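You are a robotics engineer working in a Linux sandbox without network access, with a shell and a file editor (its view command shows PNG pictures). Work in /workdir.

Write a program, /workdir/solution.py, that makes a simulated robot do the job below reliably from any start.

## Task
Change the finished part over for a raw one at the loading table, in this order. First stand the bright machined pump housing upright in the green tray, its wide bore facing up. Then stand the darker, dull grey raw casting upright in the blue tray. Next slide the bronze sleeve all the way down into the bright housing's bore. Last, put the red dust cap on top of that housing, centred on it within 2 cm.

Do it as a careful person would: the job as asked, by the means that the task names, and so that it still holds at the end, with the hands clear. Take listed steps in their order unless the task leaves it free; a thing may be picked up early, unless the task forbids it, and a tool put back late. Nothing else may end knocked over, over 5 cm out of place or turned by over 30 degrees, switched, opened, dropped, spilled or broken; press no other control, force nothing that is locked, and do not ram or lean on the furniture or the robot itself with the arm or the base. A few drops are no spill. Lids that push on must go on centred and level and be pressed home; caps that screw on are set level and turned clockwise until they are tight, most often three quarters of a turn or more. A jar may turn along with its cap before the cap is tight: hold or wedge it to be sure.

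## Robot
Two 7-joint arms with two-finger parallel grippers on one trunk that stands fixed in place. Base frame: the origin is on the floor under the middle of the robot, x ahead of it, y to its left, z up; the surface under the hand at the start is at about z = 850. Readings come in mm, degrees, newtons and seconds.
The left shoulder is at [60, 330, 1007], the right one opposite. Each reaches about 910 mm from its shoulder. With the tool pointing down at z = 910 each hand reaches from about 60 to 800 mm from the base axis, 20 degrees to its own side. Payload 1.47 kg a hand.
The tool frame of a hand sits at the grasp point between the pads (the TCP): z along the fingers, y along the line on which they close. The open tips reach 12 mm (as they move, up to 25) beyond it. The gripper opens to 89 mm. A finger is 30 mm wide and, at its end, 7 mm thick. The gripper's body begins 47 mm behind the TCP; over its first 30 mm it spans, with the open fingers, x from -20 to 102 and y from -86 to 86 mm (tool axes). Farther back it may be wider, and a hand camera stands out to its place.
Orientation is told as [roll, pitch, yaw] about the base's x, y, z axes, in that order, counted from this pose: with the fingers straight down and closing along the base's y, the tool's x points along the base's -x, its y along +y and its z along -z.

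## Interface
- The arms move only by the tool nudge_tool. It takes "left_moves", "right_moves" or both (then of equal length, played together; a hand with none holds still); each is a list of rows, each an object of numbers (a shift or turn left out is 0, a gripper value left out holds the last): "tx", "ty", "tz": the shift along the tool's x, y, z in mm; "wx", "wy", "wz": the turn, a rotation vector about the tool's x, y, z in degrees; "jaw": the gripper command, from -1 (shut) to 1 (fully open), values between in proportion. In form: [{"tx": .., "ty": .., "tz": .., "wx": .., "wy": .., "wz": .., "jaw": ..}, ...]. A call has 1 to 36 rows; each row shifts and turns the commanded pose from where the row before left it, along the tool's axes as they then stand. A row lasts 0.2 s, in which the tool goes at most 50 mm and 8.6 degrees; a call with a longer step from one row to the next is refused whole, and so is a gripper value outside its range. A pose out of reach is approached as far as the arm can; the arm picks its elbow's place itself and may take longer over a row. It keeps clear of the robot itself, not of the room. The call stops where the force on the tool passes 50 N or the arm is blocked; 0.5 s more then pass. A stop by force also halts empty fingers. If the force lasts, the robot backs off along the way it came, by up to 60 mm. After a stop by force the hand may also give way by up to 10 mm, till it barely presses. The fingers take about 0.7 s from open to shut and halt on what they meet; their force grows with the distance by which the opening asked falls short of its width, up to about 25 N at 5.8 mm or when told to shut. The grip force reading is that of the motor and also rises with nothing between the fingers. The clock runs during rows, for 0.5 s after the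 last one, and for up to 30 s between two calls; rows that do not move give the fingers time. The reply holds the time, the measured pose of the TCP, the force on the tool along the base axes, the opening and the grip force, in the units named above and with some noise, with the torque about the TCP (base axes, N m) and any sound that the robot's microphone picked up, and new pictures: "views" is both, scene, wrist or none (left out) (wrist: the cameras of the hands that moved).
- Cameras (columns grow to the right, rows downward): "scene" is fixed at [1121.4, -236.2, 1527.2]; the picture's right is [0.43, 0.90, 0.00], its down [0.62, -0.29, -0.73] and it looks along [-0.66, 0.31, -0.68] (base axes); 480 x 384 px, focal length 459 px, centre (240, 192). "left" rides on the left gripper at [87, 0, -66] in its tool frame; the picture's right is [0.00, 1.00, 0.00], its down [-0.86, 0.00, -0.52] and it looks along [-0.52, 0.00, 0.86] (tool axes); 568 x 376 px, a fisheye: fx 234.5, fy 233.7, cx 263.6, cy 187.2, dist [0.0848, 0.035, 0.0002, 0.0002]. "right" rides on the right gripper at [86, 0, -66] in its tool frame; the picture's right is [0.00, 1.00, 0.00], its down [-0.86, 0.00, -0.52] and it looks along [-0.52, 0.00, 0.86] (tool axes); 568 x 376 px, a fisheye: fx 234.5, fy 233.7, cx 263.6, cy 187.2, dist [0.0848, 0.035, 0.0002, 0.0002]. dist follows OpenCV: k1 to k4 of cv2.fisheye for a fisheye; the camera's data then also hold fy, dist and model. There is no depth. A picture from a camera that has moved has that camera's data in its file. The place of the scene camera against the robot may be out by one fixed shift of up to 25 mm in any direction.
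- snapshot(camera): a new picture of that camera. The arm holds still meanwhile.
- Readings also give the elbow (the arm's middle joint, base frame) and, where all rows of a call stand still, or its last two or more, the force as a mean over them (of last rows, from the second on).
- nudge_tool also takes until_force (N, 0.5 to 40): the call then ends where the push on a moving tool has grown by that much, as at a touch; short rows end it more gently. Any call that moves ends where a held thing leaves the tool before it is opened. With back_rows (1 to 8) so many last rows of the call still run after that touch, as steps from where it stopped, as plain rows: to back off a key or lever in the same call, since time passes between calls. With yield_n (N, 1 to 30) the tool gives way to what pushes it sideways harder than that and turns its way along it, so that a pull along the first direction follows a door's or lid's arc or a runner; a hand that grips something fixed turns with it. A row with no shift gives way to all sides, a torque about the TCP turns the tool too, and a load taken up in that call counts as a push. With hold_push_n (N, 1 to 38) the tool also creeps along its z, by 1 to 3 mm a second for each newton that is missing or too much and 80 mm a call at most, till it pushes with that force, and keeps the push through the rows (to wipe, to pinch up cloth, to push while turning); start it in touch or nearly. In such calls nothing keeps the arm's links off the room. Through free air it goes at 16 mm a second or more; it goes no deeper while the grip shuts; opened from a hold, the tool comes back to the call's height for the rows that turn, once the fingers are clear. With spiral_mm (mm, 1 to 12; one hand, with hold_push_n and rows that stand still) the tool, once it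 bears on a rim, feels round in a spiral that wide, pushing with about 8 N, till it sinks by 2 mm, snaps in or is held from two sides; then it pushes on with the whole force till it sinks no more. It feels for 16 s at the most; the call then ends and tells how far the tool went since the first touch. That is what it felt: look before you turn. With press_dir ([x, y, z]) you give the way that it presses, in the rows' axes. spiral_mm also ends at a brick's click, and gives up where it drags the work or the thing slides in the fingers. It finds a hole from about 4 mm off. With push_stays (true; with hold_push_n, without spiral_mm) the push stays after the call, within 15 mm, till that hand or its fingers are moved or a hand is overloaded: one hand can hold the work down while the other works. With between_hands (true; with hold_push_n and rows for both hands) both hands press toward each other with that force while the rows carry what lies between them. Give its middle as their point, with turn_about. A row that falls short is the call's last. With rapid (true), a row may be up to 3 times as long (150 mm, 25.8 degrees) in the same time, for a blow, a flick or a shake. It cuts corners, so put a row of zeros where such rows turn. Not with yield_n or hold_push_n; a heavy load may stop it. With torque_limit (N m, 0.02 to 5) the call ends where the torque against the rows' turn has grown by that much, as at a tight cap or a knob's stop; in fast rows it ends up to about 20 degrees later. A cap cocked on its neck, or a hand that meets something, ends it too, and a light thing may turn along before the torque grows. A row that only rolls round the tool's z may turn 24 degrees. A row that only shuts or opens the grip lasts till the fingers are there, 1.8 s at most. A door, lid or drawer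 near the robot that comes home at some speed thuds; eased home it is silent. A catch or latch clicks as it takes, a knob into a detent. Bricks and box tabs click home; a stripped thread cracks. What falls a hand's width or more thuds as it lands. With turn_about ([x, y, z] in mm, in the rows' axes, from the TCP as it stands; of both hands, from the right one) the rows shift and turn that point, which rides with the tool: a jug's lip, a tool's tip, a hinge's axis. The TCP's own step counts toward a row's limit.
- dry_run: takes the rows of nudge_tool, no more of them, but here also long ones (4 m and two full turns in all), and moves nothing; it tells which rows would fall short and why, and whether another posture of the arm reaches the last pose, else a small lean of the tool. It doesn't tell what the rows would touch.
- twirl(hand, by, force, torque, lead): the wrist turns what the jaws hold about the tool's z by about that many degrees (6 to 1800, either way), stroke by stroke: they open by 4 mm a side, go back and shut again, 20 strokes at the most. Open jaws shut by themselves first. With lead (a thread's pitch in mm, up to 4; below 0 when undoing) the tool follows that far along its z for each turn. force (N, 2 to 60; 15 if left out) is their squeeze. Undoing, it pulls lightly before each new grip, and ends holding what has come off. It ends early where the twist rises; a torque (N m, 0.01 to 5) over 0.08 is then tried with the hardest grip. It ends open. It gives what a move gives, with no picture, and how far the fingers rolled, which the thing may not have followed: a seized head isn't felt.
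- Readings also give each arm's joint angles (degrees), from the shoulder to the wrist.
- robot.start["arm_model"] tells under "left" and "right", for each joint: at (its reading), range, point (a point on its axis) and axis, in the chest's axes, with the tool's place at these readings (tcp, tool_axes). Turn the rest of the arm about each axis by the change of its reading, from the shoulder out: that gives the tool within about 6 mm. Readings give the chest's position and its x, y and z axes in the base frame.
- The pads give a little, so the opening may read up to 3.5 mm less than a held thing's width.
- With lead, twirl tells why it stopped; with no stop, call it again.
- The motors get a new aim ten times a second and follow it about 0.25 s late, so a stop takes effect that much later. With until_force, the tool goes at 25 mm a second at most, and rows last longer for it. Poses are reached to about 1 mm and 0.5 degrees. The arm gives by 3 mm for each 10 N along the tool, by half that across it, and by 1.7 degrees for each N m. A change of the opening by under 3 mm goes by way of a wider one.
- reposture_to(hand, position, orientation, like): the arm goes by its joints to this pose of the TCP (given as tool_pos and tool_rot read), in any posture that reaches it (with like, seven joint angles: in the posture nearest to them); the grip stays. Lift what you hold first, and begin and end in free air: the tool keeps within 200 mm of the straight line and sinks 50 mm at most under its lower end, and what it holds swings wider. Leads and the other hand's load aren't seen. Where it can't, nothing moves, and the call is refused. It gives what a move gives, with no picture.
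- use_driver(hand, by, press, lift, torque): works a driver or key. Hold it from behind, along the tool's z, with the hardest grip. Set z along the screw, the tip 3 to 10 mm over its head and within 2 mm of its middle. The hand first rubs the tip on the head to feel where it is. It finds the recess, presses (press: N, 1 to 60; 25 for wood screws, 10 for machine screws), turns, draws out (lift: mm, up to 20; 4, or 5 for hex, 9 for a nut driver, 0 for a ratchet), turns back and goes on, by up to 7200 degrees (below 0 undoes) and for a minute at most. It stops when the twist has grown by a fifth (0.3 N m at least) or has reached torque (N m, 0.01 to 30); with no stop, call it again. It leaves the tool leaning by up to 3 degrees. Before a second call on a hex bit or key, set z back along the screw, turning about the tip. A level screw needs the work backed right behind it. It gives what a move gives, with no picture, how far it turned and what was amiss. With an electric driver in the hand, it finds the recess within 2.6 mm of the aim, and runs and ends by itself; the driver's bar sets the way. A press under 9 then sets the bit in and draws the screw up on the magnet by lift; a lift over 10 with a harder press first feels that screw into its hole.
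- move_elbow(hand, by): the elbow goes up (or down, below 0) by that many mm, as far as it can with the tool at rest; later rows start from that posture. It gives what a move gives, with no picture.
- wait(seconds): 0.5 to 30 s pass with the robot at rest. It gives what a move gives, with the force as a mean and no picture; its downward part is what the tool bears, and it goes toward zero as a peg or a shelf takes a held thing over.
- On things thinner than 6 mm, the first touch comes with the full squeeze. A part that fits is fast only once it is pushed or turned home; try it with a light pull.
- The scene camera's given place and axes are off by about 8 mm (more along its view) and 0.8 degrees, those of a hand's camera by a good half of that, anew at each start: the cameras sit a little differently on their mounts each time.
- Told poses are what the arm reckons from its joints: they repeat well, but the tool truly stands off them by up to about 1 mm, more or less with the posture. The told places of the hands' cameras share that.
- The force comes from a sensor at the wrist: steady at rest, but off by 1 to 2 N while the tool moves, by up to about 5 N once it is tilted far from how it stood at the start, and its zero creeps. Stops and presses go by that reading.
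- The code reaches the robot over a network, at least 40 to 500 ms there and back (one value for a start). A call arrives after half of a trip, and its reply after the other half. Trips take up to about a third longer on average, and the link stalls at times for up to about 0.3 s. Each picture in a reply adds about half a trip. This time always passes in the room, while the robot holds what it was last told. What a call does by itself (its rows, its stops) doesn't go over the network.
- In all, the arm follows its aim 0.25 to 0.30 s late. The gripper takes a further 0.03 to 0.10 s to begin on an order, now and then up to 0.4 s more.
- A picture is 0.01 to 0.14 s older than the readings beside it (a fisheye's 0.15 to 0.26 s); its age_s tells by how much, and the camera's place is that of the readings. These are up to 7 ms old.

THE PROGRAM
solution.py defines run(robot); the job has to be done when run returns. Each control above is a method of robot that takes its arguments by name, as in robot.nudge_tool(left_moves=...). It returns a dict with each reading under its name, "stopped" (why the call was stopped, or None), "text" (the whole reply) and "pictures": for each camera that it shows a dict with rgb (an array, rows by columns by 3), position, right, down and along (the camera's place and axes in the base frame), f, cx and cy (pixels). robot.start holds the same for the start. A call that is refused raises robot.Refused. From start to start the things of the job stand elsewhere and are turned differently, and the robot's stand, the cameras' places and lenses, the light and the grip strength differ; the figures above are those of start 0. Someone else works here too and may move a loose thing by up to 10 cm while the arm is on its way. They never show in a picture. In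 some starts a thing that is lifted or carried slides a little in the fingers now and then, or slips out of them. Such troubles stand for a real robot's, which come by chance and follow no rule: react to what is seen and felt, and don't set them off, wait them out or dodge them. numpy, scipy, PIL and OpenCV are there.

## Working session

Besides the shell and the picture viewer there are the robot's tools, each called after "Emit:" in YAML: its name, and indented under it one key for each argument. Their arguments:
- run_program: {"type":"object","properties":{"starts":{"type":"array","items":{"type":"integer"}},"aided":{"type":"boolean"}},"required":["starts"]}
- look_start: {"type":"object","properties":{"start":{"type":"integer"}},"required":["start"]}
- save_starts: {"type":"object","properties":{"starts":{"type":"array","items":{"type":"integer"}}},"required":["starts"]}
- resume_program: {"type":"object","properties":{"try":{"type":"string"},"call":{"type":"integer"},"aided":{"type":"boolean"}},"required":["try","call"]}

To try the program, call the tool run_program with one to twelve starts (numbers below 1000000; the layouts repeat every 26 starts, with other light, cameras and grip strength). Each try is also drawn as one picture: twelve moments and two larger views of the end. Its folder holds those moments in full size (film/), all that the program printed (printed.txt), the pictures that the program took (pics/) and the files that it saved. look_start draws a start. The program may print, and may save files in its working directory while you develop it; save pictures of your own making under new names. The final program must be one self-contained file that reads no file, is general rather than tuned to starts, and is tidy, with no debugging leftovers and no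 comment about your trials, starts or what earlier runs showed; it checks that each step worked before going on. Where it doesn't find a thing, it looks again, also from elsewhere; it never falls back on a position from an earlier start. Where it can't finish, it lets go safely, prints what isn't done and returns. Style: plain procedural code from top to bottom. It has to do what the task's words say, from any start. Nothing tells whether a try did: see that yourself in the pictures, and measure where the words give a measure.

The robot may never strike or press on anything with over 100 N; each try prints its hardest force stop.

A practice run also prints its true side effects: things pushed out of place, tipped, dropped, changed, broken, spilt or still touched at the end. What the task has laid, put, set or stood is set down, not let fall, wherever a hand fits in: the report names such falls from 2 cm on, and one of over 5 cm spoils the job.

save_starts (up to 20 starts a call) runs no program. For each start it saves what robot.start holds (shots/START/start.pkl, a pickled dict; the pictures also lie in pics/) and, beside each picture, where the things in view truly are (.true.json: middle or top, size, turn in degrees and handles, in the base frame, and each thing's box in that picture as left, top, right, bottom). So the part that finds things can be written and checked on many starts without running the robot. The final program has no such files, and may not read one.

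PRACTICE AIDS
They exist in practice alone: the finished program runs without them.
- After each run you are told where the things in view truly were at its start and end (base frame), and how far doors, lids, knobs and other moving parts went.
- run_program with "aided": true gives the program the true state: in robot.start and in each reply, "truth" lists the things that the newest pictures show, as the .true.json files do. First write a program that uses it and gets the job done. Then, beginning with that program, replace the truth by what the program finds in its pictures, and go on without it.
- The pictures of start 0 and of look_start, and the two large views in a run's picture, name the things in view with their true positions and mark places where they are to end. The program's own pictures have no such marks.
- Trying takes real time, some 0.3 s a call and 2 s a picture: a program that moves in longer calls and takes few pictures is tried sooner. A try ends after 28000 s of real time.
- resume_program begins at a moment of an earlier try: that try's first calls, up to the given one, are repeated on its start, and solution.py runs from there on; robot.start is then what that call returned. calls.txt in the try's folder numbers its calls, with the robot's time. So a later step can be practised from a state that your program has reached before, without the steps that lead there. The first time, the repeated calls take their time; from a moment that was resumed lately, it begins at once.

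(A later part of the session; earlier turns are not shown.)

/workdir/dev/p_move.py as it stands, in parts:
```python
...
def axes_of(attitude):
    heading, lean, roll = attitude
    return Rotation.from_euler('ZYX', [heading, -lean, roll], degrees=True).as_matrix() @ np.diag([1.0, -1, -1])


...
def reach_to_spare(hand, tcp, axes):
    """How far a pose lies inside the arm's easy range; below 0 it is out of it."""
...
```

```bash
cd /workdir/dev; cat p_see.py
```

```text
# ---------------------------------------------------------------- pictures

def project(view, points):
    """Pixels at which a hand camera's view shows these points."""
    local = (np.asarray(points, float) - view['position']) @ view['axes']
    off_axis = np.hypot(local[..., 0], local[..., 1]) + 1e-9
    angle = np.arctan2(off_axis, local[..., 2])
    bent = angle * np.polyval([*view['dist'][::-1], 1.0], angle * angle) / off_axis
    return view['centre'] + view['focal'] * local[..., :2] * bent[..., None]


def sample(image, pixels):
    pixels = np.asarray(pixels, np.float32)
    rows = pixels.reshape(-1, pixels.shape[-2], 2)
    values = cv2.remap(image, rows[..., 0], rows[..., 1], cv2.INTER_LINEAR,
                       borderMode=cv2.BORDER_REPLICATE)
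    return values.reshape(pixels.shape[:-1] + image.shape[2:])


def clear_of_hand(view, pixels):
    """Which pixels lie inside the picture and are not covered by the camera's own hand."""
    rows, columns = view['free'].shape
    inside = (pixels > 2).all(-1) & (pixels[..., 0] < columns - 3) & (pixels[..., 1] < rows - 3)
    return inside & (sample(view['free'], pixels) > 0.99)


def tip_reach(opening):
    """How far the fingertips stand beyond the TCP; their links swing forward as they shut."""
    return np.sqrt(55.0 ** 2 - (opening / 2 - 9.0) ** 2) - 30.0


def free_pixels(view, tcp, axes, opening):
    """Mask of the picture that is 0 where fingers, gripper or the lens's dark edge are."""
    free = np.zeros(view['image'].shape[:2], np.uint8)
    cv2.circle(free, tuple(int(c) for c in view['centre']), int(1.25 * view['focal'][0]), 1, -1)
    tip, inner = tip_reach(opening), opening / 2 - 2
    for side in (-1, 1):
        pad = [(tip + 2, inner, inner + 12), (tip - 30, inner, inner + 18)]
        links = [(tip - 30, inner, inner + 18), (-50, min(inner, 10), 86)]
        for ends in (pad, links):
            corners = np.array([(x, side * y, z) for z, *span in ends for y in span for x in (-18, 18)])
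            pixels = project(view, tcp + corners @ axes.T)
            cv2.fillConvexPoly(free, cv2.convexHull(pixels.astype(np.int32)), 0)
    free[int(project(view, tcp + axes @ [32.0, 0.0, -45.0])[1]):] = 0
    return free.astype(np.float32)


def white_balanced(rgb):
    """The picture as floats, with the colour cast taken out by its bright grey parts."""
    image = rgb.astype(np.float32)
    pixels = image[::3, ::3].reshape(-1, 3)
    high, low = pixels.max(1), pixels.min(1)
    grey = pixels[(low > 60) & (high < 250) & (high - low < 0.3 * high)]
    if len(grey) > 200:
        image /= np.median(grey / grey.mean(1, keepdims=True), axis=0).astype(np.float32)
    return image


def colour_of(name, image):
    """Mask of the pixels that have the named colour."""
    red, green, blue = np.moveaxis(image + 4.0, -1, 0)
    if name == 'blue':
        return (blue > 1.5 * red) & (blue > 1.2 * green) & (blue > 30)
    if name == 'green':
        return (green > 1.2 * red) & (green > 1.08 * blue) & (green > 25)
    if name == 'cap':
        return (red > 1.6 * green) & (green < 1.35 * blue) & (red > 45)
    if name == 'sleeve':
        return (red > 1.45 * blue) & (green > 1.15 * blue) & (red > 1.03 * green) & (red < 2.3 * green)
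    return np.maximum.reduce([red, green, blue]) < 1.35 * np.minimum.reduce([red, green, blue])


def plan_view(view, middle, half, step, axis=UP):
    """The picture redrawn on the plane through middle that is square to the axis: image, seen mask, points."""
    ticks = np.arange(-half, half + step / 2, step)
    points = middle + np.stack(np.meshgrid(ticks, ticks), -1) @ upright_frame(axis)[:, :2].T
    pixels = project(view, points)
    return sample(view['image'], pixels), clear_of_hand(view, pixels), points


def ring_kernel(radius, size, harmonic):
    y, x = np.mgrid[-size:size + 1, -size:size + 1]
    weight = np.exp(-0.5 * ((np.hypot(x, y) - radius) / 0.6) ** 2)
    return weight * np.exp(1j * harmonic * np.arctan2(y, x)) / weight.sum()


def face_radius(name):
    """A radius at which the thing's face shows its own colour all round."""
    circles = THINGS[name]['circles']
    return np.mean(circles) if len(circles) > 1 else 0.75 * circles[0]


def ring_scores(view, name, middle, half, step, axis):
    """For each point of a plane, how well the thing's round face fits with its centre there."""
    image, seen, points = plan_view(view, middle, half + 50, step, axis)
    shade = np.sqrt(cv2.GaussianBlur(image, (0, 0), 0.7) + 4)
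    gx, gy = (cv2.Sobel(shade, cv2.CV_32F, *order, scale=1 / 8) for order in ((1, 0), (0, 1)))
    strength = (gx * gx + gy * gy).sum(-1) + (0.12 * step) ** 2
    field = ((gx + 1j * gy) ** 2).sum(-1) / strength * seen
    circles = THINGS[name]['circles']
    size = int(circles[-1] / step) + 3
    fits = []
    for radius in circles:
        kernel = ring_kernel(radius / step, size, 2)
        fits.append(cv2.filter2D(field.real.astype(np.float32), -1, kernel.real)
                    + cv2.filter2D(field.imag.astype(np.float32), -1, kernel.imag))
    colour = cv2.filter2D((colour_of(name, image) & seen).astype(np.float32), -1,
                          ring_kernel(face_radius(name) / step, size, 0).real)
    scores = (np.mean(fits, 0) + np.min(fits, 0)) / 2 * np.clip(colour / 0.6, 0, 1)
    scores[np.abs(points - middle).max(-1) > half] = 0
    return scores, points


def best_rings(view, name, middle, half, step, axis=UP):
    """The three best fits of a thing's face that lie apart, each as (score, centre)."""
    scores, points = ring_scores(view, name, middle, half, step, axis)
    found = []
    for _ in range(3):
        best = np.unravel_index(scores.argmax(), scores.shape)
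        found.append((float(scores[best]), points[best]))
        scores[np.linalg.norm(points - points[best], axis=-1) < 30] = 0
    return found


def mounted(view, mount):
    """The view with its camera's place and axes put right by a shift and a turn of the mount."""
    position, axes = view['told']
    return dict(view, position=position + axes @ mount[:3], axes=axes @ turned(mount[3:]))


def circle_points(centre, frame, radius, depth, bearings):
    return centre + (np.reshape(radius, (-1, 1)) * unit(bearings) - np.reshape(depth, (-1, 1)) * UP) @ frame.T


def trace_edges(view, points, onward, span):
    """Find the edge across each point of an outline: its pixel, its normal and whether it shows."""
    pixels = project(view, points)
    tangent = project(view, onward) - pixels
    normal = tangent[:, ::-1] * [1, -1] / (np.linalg.norm(tangent, axis=1, keepdims=True) + 1e-9)
    steps = np.arange(-span - 1, span + 1.01, 0.25)
    profile = sample(view['smooth'], pixels[:, None] + steps[:, None] * normal[:, None])
    slope = np.linalg.norm(profile[:, 4:] - profile[:, :-4], axis=-1)
    peak = np.clip(slope.argmax(1), 2, slope.shape[1] - 3)
    before, top, after = (slope[np.arange(len(peak)), peak + k] for k in (-2, 0, 2))
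    shift = steps[peak + 2] + 0.25 * np.clip((after - before) / (2 * top - before - after + 1e-6), -1, 1)
    shows = (top >= slope.max(1)) & (top > 7) & (np.abs(shift) < span) & clear_of_hand(view, pixels)
    return pixels + shift[:, None] * normal, normal, shows


def face_outline(name):
    """Radius, depth and bearing of points on the edges of a thing's round face."""
    bearings = np.arange(0.0, 360.0, 4.0)
    circles = THINGS[name]['circles']
    return (np.repeat(circles, len(bearings)), np.zeros(len(circles) * len(bearings)),
            np.tile(bearings, len(circles)))


def robust(misses, scale=0.35):
    """Pixel misses with the large ones flattened, so that stray edges have little say."""
    return np.sign(misses) * scale * np.sqrt(np.log1p((misses / scale) ** 2))


def fit_face(views, outline, centre, axis=UP, play=(50.0, 1.0, 0.01), spans=(4.0, 2.5, 1.5, 1.2)):
    """Fit a round outline to the views' edges.

    play tells how far it may move sideways, along its axis and in tilt. Gives the centre, the
    axis, the circles' radii and the share of the outline in view that lies on an edge.
    """
    radius, depth, bearings = outline
    frame = upright_frame(axis)
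    ring = np.unique(radius, return_inverse=True)[1]
    slack = np.array([play[0], play[0], play[1], play[2], play[2]] + [0.15] * (ring.max() + 1))

    def model(x, ahead=0.0):
        return circle_points(centre + frame @ x[:3], frame @ turned([x[3], x[4], 0.0]),
                             radius + x[5:][ring], depth, bearings + ahead)

    def misses(x, traces):
        points = model(x)
        return np.concatenate([((project(view, points) - pixels) * normal).sum(1)[shows]
                               for view, (pixels, normal, shows) in zip(views, traces)])

    x, traces = np.zeros(len(slack)), []
    for span in spans:
        traces = [trace_edges(view, model(x), model(x, 0.5), span) for view in views]
        x = least_squares(lambda x: np.append(robust(misses(x, traces)), 0.5 * x / slack), x,
                          x_scale=np.minimum(slack, 1.0), max_nfev=25).x
    in_view = sum(clear_of_hand(view, project(view, model(x))).sum() for view in views)
    share = (np.abs(misses(x, traces)) < 0.6).sum() / max(in_view, 0.4 * len(radius) * len(views))
    return dict(centre=centre + frame @ x[:3], axis=frame @ turned([x[3], x[4], 0.0]) @ UP,
                radii=np.unique(radius) + x[5:], share=float(share))


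def best_face(view, name, centre, axis=UP, play=(50.0, 1.0, 0.01)):
    """The best of five fits round a rough centre, since a thin rim's two edges are easily mixed up."""
    guesses = [centre, *circle_points(centre, upright_frame(axis), 4.0, 0.0, 90.0 * np.arange(4))]
    return max((fit_face([view], face_outline(name), guess, axis, play) for guess in guesses),
               key=lambda face: face['share'])


def fit_mount(views, name, centres, level):
    """The mount's error that makes one thing's face agree in all views, and the worst view's miss."""
    outline = face_outline(name)
    radius, depth, bearings = outline
    ring = np.unique(radius, return_inverse=True)[1]
    traces = [trace_edges(view, circle_points(centre, np.eye(3), *outline),
                          circle_points(centre, np.eye(3), radius, depth, bearings + 0.5), 1.2)
              for view, centre in zip(views, centres)]
    guess = np.concatenate([np.zeros(6), at_height(np.mean(centres, 0), level), np.zeros(ring.max() + 1)])
    slack = np.array([4, 4, 4, 0.5, 0.5, 0.5, 50, 50, 0.2] + [0.15] * (ring.max() + 1))

    def misses(x):
        points = circle_points(x[6:9], np.eye(3), radius + x[9:][ring], depth, bearings)
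        return [((project(mounted(view, x[:6]), points) - pixels) * normal).sum(1)[shows]
                for view, (pixels, normal, shows) in zip(views, traces)]

    x = guess
    for scale in (10.0, 2.0, 0.5):
        x = least_squares(lambda x: np.append(robust(np.concatenate(misses(x)), scale), 2 * (x - guess) / slack),
                          x, max_nfev=30).x
    return x[:6], max(float(np.median(np.abs(miss))) for miss in misses(x))


def rough_tray(view, colour):
    """The tray-sized patch of a colour on the table, or None."""
    image, seen, points = plan_view(view, at_height(WORK_MIDDLE, TRAY_FLOOR + 12), WORK_HALF + 120, 4.0)
    size = int(2 * TRAY_HALF[0] / 4)
    cover = cv2.blur((colour_of(colour, image) & seen).astype(np.float32), (size, size),
                     borderType=cv2.BORDER_CONSTANT)
    if cover.max() < 0.35:
        return None
    return dict(middle=at_height(points[cover > cover.max() - 0.02].mean(0), TRAY_FLOOR), axes=np.eye(3))


def fit_tray(view, colour, middle):
    """The tray's rim as seen from above it: its middle and axes, or None."""
    image, seen, points = plan_view(view, at_height(middle, TRAY_RIM), 300, 1.5)
    mask = cv2.morphologyEx((colour_of(colour, image) & seen).astype(np.uint8), cv2.MORPH_OPEN, np.ones((3, 3)))
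    contours = cv2.findContours(mask, cv2.RETR_EXTERNAL, cv2.CHAIN_APPROX_NONE)[0]
    if not contours:
        return None
    contour = max(contours, key=cv2.contourArea)
    if cv2.contourArea(contour) * 1.5 ** 2 < TRAY_HALF.prod():
        return None
    columns, rows = contour[:, 0].T
    bare = cv2.erode(seen.astype(np.uint8), np.ones((7, 7)))[rows, columns] > 0
    rim = points[rows, columns][bare, :2]
    if len(rim) < 100:
        return None

    def misses(x):
        local = (rim - x[:2]) @ turned([0, 0, x[2]])[:2, :2]
        return (np.abs(local) - TRAY_HALF + 1.5 + 2.5 * np.tanh(x[3])).max(1)

    box_middle, _, box_turn = cv2.minAreaRect(points[rows, columns][:, :2].astype(np.float32))
    best = (0.0, None)
    for turn in (box_turn, box_turn + 90):
        for shift in (np.zeros(2), *(12 * unit(turn + 90.0 * np.arange(4))[:, :2])):
            x = np.append(box_middle + shift, [turn, 0.0])
            for scale in (5.0, 1.5):
                x = least_squares(misses, x, loss='arctan', f_scale=scale, max_nfev=20).x
            on_rim = np.exp(-(misses(x) / 2.0) ** 2).sum() * 1.5 / (4 * TRAY_HALF.sum())
            if on_rim > best[0]:
                best = on_rim, x
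    if best[0] < 0.45:
        return None
    return dict(middle=at_height(best[1], TRAY_FLOOR), axes=turned([0, 0, best[1][2]]))


def edge_strength(view, points, onward):
    """How strongly an edge runs along an outline at each of its points, from 0 to 1."""
    pixels = project(view, points)
    tangent = project(view, onward) - pixels
    tangent /= np.linalg.norm(tangent, axis=-1, keepdims=True) + 1e-9
    across, along = (np.square(sample(view['smooth'], pixels + step) - sample(view['smooth'], pixels - step)).sum(-1)
                     for step in (0.7 * tangent[..., ::-1] * [1, -1], 0.7 * tangent))
    return (across - along) / (across + along + 12.0 ** 2) * clear_of_hand(view, pixels)


def part_turn(view, name, centre, axis):
    """How a housing or casting is turned about its axis, told by the five lugs on its flange."""
    frame = upright_frame(axis)
    turns = np.arange(0.0, 360.0, 1.0)
    lugs = (turns[:, None] + LUGS)[..., None]
    arc = np.linspace(-45, 45, 7)
    level = np.linspace(-4, 4, 5)
    flange = THINGS[name]['circles'][-1]

    def lug_edge(ahead):
        points = (flange - 2.6) * unit(lugs) + 6.0 * unit(lugs + arc + ahead)
        return centre + points.reshape(len(turns), -1, 3) @ frame.T

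    def plain_edge(ahead):
        return centre + (flange * unit(lugs + level + ahead)).reshape(len(turns), -1, 3) @ frame.T

    scores = edge_strength(view, lug_edge(0), lug_edge(1)).mean(1)
    scores -= edge_strength(view, plain_edge(0), plain_edge(1)).mean(1)
    return float(turns[scores.argmax()])


def fin_turn(view, centre, axis):
    """The bearing along which the fin of the dust cap runs."""
    turns = np.arange(0.0, 180.0, 2.0)
    along, across = (unit(turns + angle)[:, None] @ upright_frame(axis).T for angle in (0, 90))
    top = THINGS['cap']['height'] - THINGS['cap']['rim']
    stations = np.linspace(-16, 16, 9)[None, :, None]
    scores = np.zeros(len(turns))
    for side in (-3.0, -1.5, 1.5, 3.0):
        for height in (0.0, top - 1.5):
            points = centre + stations * along + side * across + height * axis
            scores += edge_strength(view, points, points + along).mean(1)
    return float(turns[scores.argmax()])


def turn_of(view, name, face):
    if name in TWIN:
        return part_turn(view, name, face['centre'], face['axis'])
    return fin_turn(view, face['centre'], face['axis']) if name == 'cap' else 0.0


def circle_poses(origin, points):
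    """The two (offset, axis) of a circle of radius 1 seen from origin through these points, if there is one."""
    rays = (points - origin) / np.linalg.norm(points - origin, axis=1, keepdims=True)
    upper = np.triu_indices(3)
    cone = np.zeros((3, 3))
    cone[upper] = np.linalg.svd(rays[:, upper[0]] * rays[:, upper[1]], full_matrices=False)[2][-1]
    cone = -np.sign(np.linalg.det(cone + cone.T)) * (cone + cone.T)
    (low, middle, high), vectors = np.linalg.eigh(cone)
    misses = (rays @ cone * rays).sum(1) / (np.linalg.norm(rays @ cone, axis=1) + 1e-12)
    if middle <= 0 or np.abs(misses).mean() > 0.005:
        return []
    onward = vectors[:, 0] * np.sign(vectors[:, 0] @ rays[0]) * np.sqrt((middle - low) / (high - low))
    aside = vectors[:, 2] * np.sqrt((high - middle) / (high - low))
    return [((high * onward + side * low * aside) / np.sqrt(-low * high), -onward - side * aside) for side in (-1, 1)]


def face_guesses(view, name, near):
    """Guesses at (centre, axis) of a thing's face at any tilt, from the oval arcs that the view shows."""
    image, seen, points = plan_view(view, near, 260.0, 1.2)
    shade = np.clip(14 * np.sqrt(cv2.GaussianBlur(image, (0, 0), 1.0) + 4), 0, 255).astype(np.uint8)
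    edges = cv2.Canny(shade, 12, 30, L2gradient=True) * seen
    guesses = []
    for contour in cv2.findContours(edges, cv2.RETR_LIST, cv2.CHAIN_APPROX_NONE)[0]:
        chain = points[contour[:, 0, 1], contour[:, 0, 0]]
        for length in (70, 110, 160):
            for first in range(0, len(chain) - length, 15):
                guesses += [(view['position'] + radius * offset, axis) for radius in THINGS[name]['circles']
                            for offset, axis in circle_poses(view['position'], chain[first:first + length])]
    return [(centre, axis) for centre, axis in guesses if TABLE < centre[2] < TABLE + 170 and axis[2] > -0.2]


def facing(views, centre, axis):
    """The views toward which a face is turned, the most frontal one first."""
    cosines = [(view['position'] - centre) @ axis / np.linalg.norm(view['position'] - centre) for view in views]
    return [views[index] for index in np.argsort(cosines)[::-1] if cosines[index] > 0.3]


def support(views, name, centre, axis):
    """How well the edges and colours in these views bear out a thing's face at this place."""
    radius, depth, bearings = face_outline(name)
    frame = upright_frame(axis)
    edge, onward = (circle_points(centre, frame, radius, depth, bearings + ahead) for ahead in (0.0, 1.0))
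    face = circle_points(centre, frame, face_radius(name), 0.0, bearings)
    return sum(max(edge_strength(view, edge, onward).mean(), 0.0) ** 2
               * colour_of(name, sample(view['image'], project(view, face))).mean()
               for view in facing(views, centre, axis))


def tilted_faces(views, name, near):
    """Faces at any tilt and height that fit a thing in several views, the best borne out first."""
    faces = []
    for view in views:
        guesses = sorted(face_guesses(view, name, near), key=lambda guess: -support(views, name, *guess))
        for centre, axis in guesses[:8]:
            face = fit_face([view], face_outline(name), centre, axis, (50, 50, 20))
            shown = facing(views, face['centre'], face['axis'])
            if len(shown) > 1:
                faces.append(fit_face(shown, face_outline(name), face['centre'], face['axis'], (50, 20, 10)))
    return sorted(faces, key=lambda face: -support(views, name, face['centre'], face['axis']))
```

```bash
cd /workdir/dev; cat tv.py | head -40; python j4.py | cut -c1-400; grep -n -i 'press_home\|travel\|park' ../runs/029_start13/trace.txt | cut -c1-330 | sed -n 1,200p | tail -45 | head -30
```

```text
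import pickle, json, sys, time, glob, re
for f in ('p_head','p_see','p_move','p_find','p_plan','p_task'): exec(open('/workdir/dev/%s.py'%f).read())
np.set_printoptions(suppress=True, precision=2, linewidth=200)
def DBG(*a): print('   #', *a)
FULL = {'housing': 'machined pump housing', 'casting': 'raw casting', 'sleeve': 'bronze sleeve', 'cap': 'dust cap'}
def mounts(d):
    import os
    return pickle.load(open(d + '/mount.pkl', 'rb')) if os.path.exists(d + '/mount.pkl') else {m[0]: np.array(m[1].split(), float) for m in re.findall(r'# mount (\w+) \w+ \[(.*)\]', open(d + '/trace.txt').read())}
def loadv(f, mount=None):
    if mount is None: mount = mounts(f.rsplit('/', 1)[0])
    r = pickle.load(open(f, 'rb')); h = [k for k in r['pictures'] if k != 'scene'][0]
    v = view_in(dict(mount=mount), r, h); v['truth'] = {t['name']: t for t in r.get('truth', [])}; v['reply'] = r
    return v
def true_face(v, n):
    t = v['truth'].get(FULL[n])
    if t is None: return None
    c = at_height(t['centre'], t['foot_top_z'][0] + THINGS[n]['rim'])
    return c + (3.2 * unit(t['yaw'] + 90 + 15.) if n in ('housing', 'casting') else 0)
def draw(v, pts=(), k=2):
    a = np.clip(v['image'], 0, 255).astype(np.uint8)[:, :, ::-1].copy()
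    a[v['free'] < .5] = a[v['free'] < .5] // 2 + np.array([0, 0, 60], np.uint8)
    a = cv2.resize(a, None, fx=k, fy=k, interpolation=cv2.INTER_CUBIC)
    for P in pts:
        for p in project(v, P): cv2.circle(a, tuple(np.round((p + .5) * k - .5).astype(int).tolist()), 1, (0, 255, 0), -1)
    return a
-10 32 [17.  23.5 28. ]
-5 3 [17. 32. 38.]
0 44 [ 4. 43. 44.]
5 157 [-3. 45. 48.]
10 80 [-6. 50. 52.]
15 57 [-6. 54. 56.]
20 119 [54. 57. 59.]
25 227 [55. 60. 61.]
30 290 [60. 62. 64.]
35 214 [62. 65. 67.]
40 306 [65. 67. 91.]
45 335 [65. 70. 71.]
[-154.  -85. -158.   17.  -84.  -15. -149.] [176.  95. 155. 167.  64. 133. 159.]
Counter({('029_start16', 'travel<look_at<locate_fallen<locat'): 2, ('029_start9', 'travel<press_home<fit_sleeve'): 2, ('022_start1', 'travel<look_at<drop_on_the_way'): 1, ('022_start12', 'travel<look_at<drop_on_the_way'): 1, ('022_start6', 'travel<look_at<drop_on_the_way'): 1, ('029_start16', 'travel<pick_up<bring_to_housing<br'): 1, ('029_start9', 'travel<look_at<on_housing<press_ho'): 1, ('029_s
022_start1 travel<look_at<drop_on_the_way [ 560.2  -31.2 1019.1] [ 53.7 -20.6  -0.5] [ 36.  54.  -7.  25.  -3. 120. -24.] right hand out of reach, approached as far as the arm can: row 16 (row 16: the arm is stretched; short by 3.0 mm and 8.0 degrees)
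022_start12 travel<look_at<drop_on_the_way [ 599.    65.9 1020.4] [ 15.7 -20.    0. ] [ 17.  57.  20.  22.  -2. 117.  44.] left hand out of reach, approached as far as the arm can: row 13 (row 13: the arm is stretched; short by 1.0 mm and 3.0 degrees)
022_start6 travel<look_at<drop_on_the_way [ 627.   -50.8 1018.9] [ 91.9 -20.2  -0.1] [ 38.  56. -18.  25.  -4. 109. -66.] right hand out of reach, approached as far as the arm can: row 10 (row 10: the arm is stretched; short by 2.0 mm and 4.0 degrees)
029_start16 travel<look_at<locate_fallen<locat [ 687.8  132.9 1061.9] [47.   3.5 -0.2] [ 18.  56.   2.  17.  -5. 106.  65.] left hand out of reach, approached as far as the arm can: row 13 (row 13: the arm is stretched; short by 2.0 mm and 3.0 degrees)
029_start16 travel<look_at<locate_fallen<locat [ 673.9   98.3 1062. ] [-102.     6.2    0.3] [ 23.  52. -21.  25.  23. 104. -86.] left hand out of reach, approached as far as the arm can: row 11 (row 11: the arm is stretched; short by 2.0 mm and 3.0 degrees)
029_start16 travel<pick_up<bring_to_housing<br [ 666.8   74.1 1038.3] [-93.9  -3.    0.3] [ 28.  55. -18.  23.  12. 104. -74.] left hand out of reach, approached as far as the arm can: row 12 (row 12: the arm is stretched; short by 3.0 mm and 3.0 degrees)
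029_start9 travel<press_home<fit_sleeve [ 665.4   87.  1036.4] [-129.3    6.6   -0.1] [  24.   53.  -19.   27.   21.  104. -112.] left hand out of reach, approached as far as the arm can: row 18 (row 18: the arm is stretched; short by 4.0 mm and 7.0 degrees)
029_start9 travel<look_at<on_housing<press_ho [ 669.8   85.3 1033.1] [-145.1    3.9    0.8] [  22.   56.   -9.   21.   12.  105. -125.] left hand out of reach, approached as far as the arm can: row 1 (row 1: the arm is stretched; short by 5.0 mm and 1.0 degrees)
['left hand out of reach, approached as far as the arm can: row 22 (row 22: the arm is stretched; short by 5.0 mm and 1.0 degrees)', 'left hand out of reach, approached as far as the arm can: row 2 (row 2: joint 4 at its end (1 is at the shoulder); short by 6.0 mm and 1.0 degrees)']
{'at': [62.33, -27.26, -23.01, 110.44, -10.35, 94.95, -139.32], 'range': [[-175.0, 175.0], [-116.0, 118.0], [-175.0, 175.0], [-3.0, 181.0], [-175.0, 175.0], [-95.0, 178.0], [-175.0, 175.0]], 'point': [[60.0, 330.0, 0.0], [60.0, 330.0, 0.0], [-2.3, 448.8, 260.5], [35.8, 420.3, 282.6], [298.5, 212.3, 387.5], [298.5, 212.3, 387.5], [355.9, 162.8, 290.4]], 'axis': [[0.0, 0.0, -1.0], [0.8857, 0.4643, 0
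124:73 t196 travel<pick_up<bring_to_housing<br l [ 412.3 -191.3  929.8] [-19.9   7.9   0.1] F[0.4, 0.4, -0.6] M[-0.07, 0.06, -0.01] op88.7/0 el1227 J[ 27  34  41  86 -30  64  54] 
174:100 t255 park<travel<look_at<on_housing<pre l [ 294.5  564.2 1121.3] [44.8  0.1 -0.1] F[0.6, -0.1, 0.3] M[0.02, 0.1, -0.02] op88.4/0 el1291 J[-34 -28  -8 118  -4  90   4] 
175:101 t259 travel<look_at<on_housing<press_ho r [ 580.3  -77.  1037.8] [25.8 25.   0.1] F[0.0, 0.7, -0.8] M[-0.06, -0.05, -0.05] op88.4/0 el1298 J[ 22   2   4 112   0  41   0] 
176:102 t260 look<look_at<on_housing<press_home r [ 580.1  -77.5 1037.8] [25.7 25.   0.1] F[0.1, 0.5, -1.0] M[-0.05, -0.06, -0.04] op88.4/0 el1298 J[ 22   2   4 112   0  41   0] 
178:103 t267 park<travel<press_home<fit_sleeve r [ 294.5 -564.5 1120.4] [-44.9  -0.    0. ] F[0.3, 0.4, -0.8] M[-0.06, 0.03, -0.02] op88.4/0 el1281 J[ -7 -32 -26 117 -14  92  15] 
179:104 t271 travel<press_home<fit_sleeve l [ 623.2  -57.7 1037.3] [-19.6   7.8   0.1] F[0.3, 0.3, -0.2] M[-0.04, 0.05, -0.03] op59.7/0 el1182 J[ 21  45  33  46 -26  86  24] 
180:105 t274 press_home<fit_sleeve l [ 622.4  -58.2 1019.2] [-20.    8.3   0.1] F[0.4, 0.3, 1.4] M[-0.01, 0.12, -0.04] op59.7/0 el1191 J[ 18  43  33  54 -26  81  25] stopped in row 9 (left hand): the force on the tool changed by as much as was asked; the commanded pose now lies on the row's line, as far along as the tool got
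182:106 t274 rise<press_home<fit_sleeve l [ 622.6  -57.5 1037.3] [-20.    8.   -0.1] F[0.9, 0.3, -1.0] M[-0.04, 0.15, -0.02] op59.7/0 el1186 J[ 20  44  33  48 -26  85  24] 
183:107 t279 park<travel<look_at<on_housing<pre l [ 292.   562.1 1121.4] [45.1  0.2 -0.1] F[0.6, -0.3, -0.1] M[0.06, 0.09, -0.03] op59.7/0 el1289 J[-32 -28  -9 118  -4  90   5] 
184:108 t283 travel<look_at<on_housing<press_ho r [ 580.3  -77.2 1037.9] [25.8 25.1  0.1] F[-0.1, 0.5, -0.9] M[-0.04, -0.08, -0.05] op88.4/0 el1298 J[ 22   2   4 113   0  41   0] 
185:109 t284 look<look_at<on_housing<press_home r [ 580.2  -77.7 1038.1] [25.7 25.2  0.1] F[-0.2, 0.5, -1.1] M[-0.03, -0.1, -0.04] op88.4/0 el1298 J[ 22   2   4 113   0  41   0] 
187:110 t287 travel<look_at<on_housing<press_ho r [ 580.2  -77.7 1038. ] [25.7 25.2  0.1] F[-0.2, 0.4, -1.2] M[-0.01, -0.1, -0.04] op88.4/0 el1298 J[ 22   2   4 113   0  41   0] 
188:111 t288 look<look_at<on_housing<press_home r [ 580.2  -77.7 1038. ] [25.7 25.2  0.1] F[-0.1, 0.3, -1.2] M[0.0, -0.1, -0.03] op88.4/0 el1298 J[ 22   2   4 113   0  41   0] 
190:112 t294 park<travel<press_home<fit_sleeve r [ 295.6 -564.4 1123.9] [-44.8  -0.1  -0.5] F[-0.3, 0.4, -0.6] M[-0.05, -0.06, -0.02] op88.4/0 el1282 J[ -7 -31 -26 116 -14  92  15] 
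191:113 t300 travel<press_home<fit_sleeve l [ 617.7  -44.3 1039.7] [-106.8    7.9   -0.1] F[0.5, 0.3, 0.1] M[-0.01, 0.09, -0.05] op59.7/0 el1145 J[ 25  53  23  28 -11  98 -70] left hand out of reach, approached as far as the arm can: row 22 (row 22: the arm is stretched; short by 5.0 mm and 1.0 degrees)
192:114 t302 press_home<fit_sleeve l [ 621.   -49.1 1018.5] [-107.9    7.8    0.8] F[-0.6, 0.3, 2.0] M[0.09, -0.03, -0.01] op59.7/0 el1165 J[ 22  48  24  41 -11  90 -70] stopped in row 10 (left hand): the force on the tool changed by as much as was asked; the commanded pose now lies on the row's line, as far along as the tool go
194:115 t303 rise<press_home<fit_sleeve l [ 618.6  -48.1 1035.8] [-108.     7.9    0.1] F[0.2, -0.2, 0.3] M[0.05, 0.05, -0.02] op59.7/0 el1131 J[ 27  56  20  23 -10 100 -72] 
195:116 t304 park<travel<look_at<on_housing<pre l [ 608.5  -26.5 1042.8] [-102.4    7.4    0.1] F[0.4, 0.1, 0.5] M[0.0, 0.06, -0.03] op59.7/0 el1073 J[ 32  68  24  -4 -18 113 -69] left hand out of reach, approached as far as the arm can: row 2 (row 2: joint 4 at its end (1 is at the shoulder); short by 6.0 mm and 1.0 degrees)
196:117 t308 travel<look_at<on_housing<press_ho r [ 581.7  -83.2 1040.5] [24.2 25.8  1.2] F[-4.4, -10.3, 2.8] M[0.71, -0.1, -0.31] op88.4/0 el1299 J[ 21   1   4 113   1  40   0] 
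197:118 t309 look<look_at<on_housing<press_home r [ 581.9  -83.3 1040.5] [24.3 25.8  1.2] F[-5.5, -10.5, 2.9] M[0.8, -0.19, -0.33] op88.4/0 el1299 J[ 21   1   4 113   1  40   0] 
199:119 t312 park<travel<look_at<on_housing<pre l [ 611.8  -20.1 1041.1] [-101.1    7.9    0.1] F[4.8, 9.7, -4.3] M[-0.47, 0.01, 0.2] op59.2/0 el1068 J[ 32  69  25  -6 -18 113 -69] left hand out of reach, approached as far as the arm can: row 1 (row 1: joint 4 at its end (1 is at the shoulder); short by 8.0 mm and 2.0 degrees)
200:120 t313 travel<look_at<on_housing<press_ho r [ 581.5  -82.5 1034.9] [24.5 25.   1.2] F[-4.7, -14.8, 1.7] M[1.14, 0.01, -0.65] op88.4/0 el1298 J[ 21   2   4 113   1  40   0] 
201:121 t314 look<look_at<on_housing<press_home r [ 581.2  -82.7 1035.2] [24.5 25.   1.2] F[-4.2, -14.8, 1.0] M[1.26, -0.02, -0.67] op88.4/0 el1299 J[ 21   2   4 113   1  40   0] 
203:122 t320 park<travel<press_home<fit_sleeve r [ 305.1 -559.2 1137.9] [-43.    1.6  -1.3] F[-0.2, 0.4, -0.4] M[-0.06, -0.03, -0.02] op88.4/0 el1283 J[ -5 -31 -25 114 -14  93  15] 
204:123 t322 travel<press_home<fit_sleeve l [ 612.1  -32.1 1043.2] [-87.1   7.4  -0.7] F[0.0, 0.0, 0.2] M[0.0, 0.02, -0.02] op59.7/0 el1073 J[ 32  68  24  -3 -18 112 -54] left hand out of reach, approached as far as the arm can: row 4 (row 4: joint 4 at its end (1 is at the shoulder); short by 3.0 mm and 8.0 degrees)
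205:124 t323 press_home<fit_sleeve l [ 614.   -33.5 1039.4] [-84.1   7.4  -0.7] F[0.2, -0.1, 0.1] M[0.03, 0.05, -0.02] op59.7/0 el1069 J[ 33  69  24  -4 -18 111 -51] left hand out of reach, approached as far as the arm can: row 2 (row 2: joint 4 at its end (1 is at the shoulder); short by 4.0 mm and 3.0 degrees)
207:125 t324 rise<press_home<fit_sleeve l [ 614.   -33.7 1060.4] [-84.1   7.4  -0.6] F[0.2, 0.1, 0.3] M[-0.01, 0.05, -0.02] op59.7/0 el1098 J[ 30  63  24   4 -17 109 -49] 
208:126 t325 park<travel<look_at<locate<fit_sle l [ 607.9  -21.3 1062.1] [-81.1   7.1  -1. ] F[0.5, -0.2, 0.1] M[0.03, 0.09, -0.03] op59.7/0 el1082 J[ 32  66  23  -4 -17 113 -48] left hand out of reach, approached as far as the arm can: row 2 (row 2: joint 4 at its end (1 is at the shoulder); short by 24.0 mm and 4.0 degrees)
209:127 t329 travel<look_at<locate<fit_sleeve r [ 587.4  -86.9 1074.1] [24.7 26.2  0.8] F[-4.0, -12.1, 5.2] M[0.74, -0.31, 0.2] op88.1/0 el1300 J[ 21   0   3 108   1  45  -1] 
211:129 t331 park<travel<look_at<locate_fallen< l [ 610.5  -14.5 1058.3] [-81.    7.1  -1.4] F[3.0, 10.7, -6.9] M[-0.44, 0.1, -0.36] op58.8/0 el1078 J[ 31  67  23  -5 -17 114 -49] left hand out of reach, approached as far as the arm can: row 1 (row 1: joint 4 at its end (1 is at the shoulder); short by 10.0 mm and 2.0 degrees)
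```

```bash
cd /workdir/dev; cp -r /workdir/dev /workdir/dev_bak3; cat > j5.py <<'E'
exec(open('tv.py').read())
rows=[]
for f in sorted(glob.glob('../runs/0[12]*/trace.txt')):
    for l in open(f):
        m=re.match(r'\d+ t\d+ (\S+) ([lr]) \[(.*?)\] \[(.*?)\].* J\[(.*?)\](.*)',l)
        if not m: continue
        h='left' if m[2]=='l' else 'right'; p=np.array(m[3].split(),float); a=np.array(m[4].split(),float); J=np.array(m[5].split(),float)
        r=reach_to_spare(h,p,axes_of(a))
        if r<6 and J[3]<90 and '029_start13' not in f: rows.append((round(r,1),J[3],f[8:-10],m[1][:22],a[1]))
rows.sort()
for r in rows[:60]: print(*r)
E
python j5.py
```

```text
-6.1 22.0 022_start12 travel<look_at<drop_on -20.0
-6.1 25.0 022_start1 look<look_at<drop_on_t -20.6
-5.9 22.0 022_start12 look<look_at<drop_on_t -20.1
-5.9 25.0 022_start1 travel<look_at<drop_on -20.6
-5.8 22.0 028_start9 rise<let_go<slide_down -0.0
-5.8 22.0 029_start9 travel<press_home<fit_ 1.0
-5.8 25.0 022_start6 look<look_at<drop_on_t -20.2
-5.8 25.0 022_start6 travel<look_at<drop_on -20.2
-5.7 21.0 029_start9 rise<press_home<fit_sl 0.6
-5.7 23.0 029_start16 look<pick_up<bring_to_ -3.0
-5.7 23.0 029_start16 travel<pick_up<bring_t -3.0
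-5.7 24.0 029_start9 travel<press_home<fit_ 0.2
-5.6 21.0 029_start9 look<look_at<on_housin 3.9
-5.6 21.0 029_start9 rise<press_home<fit_sl 3.9
-5.6 21.0 029_start9 travel<look_at<on_hous 3.9
-5.6 22.0 029_start9 press_home<fit_sleeve 0.1
-5.6 22.0 029_start9 rise<press_home<fit_sl 0.1
-5.6 22.0 029_start9 travel<press_home<fit_ 0.1
-5.6 25.0 029_start9 rise<press_home<fit_sl 0.3
-5.5 25.0 029_start16 look<look_at<locate_fa 6.2
-5.5 25.0 029_start16 travel<look_at<locate_ 6.2
-5.5 26.0 029_start9 travel<press_home<fit_ 0.3
-5.3 27.0 029_start9 travel<press_home<fit_ 6.6
-5.2 23.0 029_start9 rise<press_home<fit_sl 0.4
-5.1 17.0 029_start16 travel<look_at<locate_ 3.5
-5.0 17.0 029_start16 look<look_at<locate_fa 3.4
-4.0 32.0 029_start9 rise<let_go<slide_down 1.4
-0.2 38.0 029_start9 press_home<fit_sleeve 0.2
0.1 39.0 029_start9 press_home<fit_sleeve 0.2
0.5 39.0 029_start9 press_home<fit_sleeve 3.9
1.8 40.0 029_start9 press_home<fit_sleeve 0.5
2.7 42.0 025_start22 carry -0.3
2.7 42.0 025_start22 look<still_held<carry -0.3
2.8 41.0 026_start108 look<still_held<carry -0.2
3.3 42.0 020_start11 travel<look_at<search< 19.5
3.4 42.0 020_start11 look<look_at<search<lo 19.5
3.5 42.0 028_start9 travel<look_at<search< 19.6
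3.6 43.0 023_start3 travel<look_at<search< 19.6
3.6 43.0 028_start9 travel<look_at<search< 19.6
3.7 42.0 024_start3 travel<look_at<search< 19.8
3.7 42.0 026_start108 carry -0.4
3.7 42.0 026_start108 lower -0.3
3.7 43.0 023_start3 travel<look_at<search< 19.8
3.8 42.0 024_start3 look<look_at<search<lo 19.8
3.9 43.0 023_start3 look<look_at<search<lo 19.8
4.0 42.0 024_start3 travel<look_at<search< 19.5
4.0 43.0 020_start11 travel<look_at<search< 20.1
4.0 43.0 028_start9 look<look_at<search<lo 19.7
4.1 43.0 020_start11 look<look_at<search<lo 20.1
4.1 43.0 023_start3 look<look_at<search<lo 19.7
4.1 43.0 028_start9 look<look_at<search<lo 19.7
4.4 42.0 024_start6 travel<look_at<search< 19.8
4.4 43.0 026_start106 travel<look_at<search< 20.0
4.4 44.0 028_start9 travel<look_at<search< 19.6
4.5 42.0 024_start6 look<look_at<search<lo 19.9
4.5 43.0 018_start6 travel<look_at<search< 19.9
4.5 43.0 024_start3 look<look_at<search<lo 19.6
4.6 43.0 023_start7 look<look_at<search<lo 19.9
4.6 43.0 023_start7 travel<look_at<search< 19.9
4.6 44.0 022_start12 travel<look_at<search< 19.8
```

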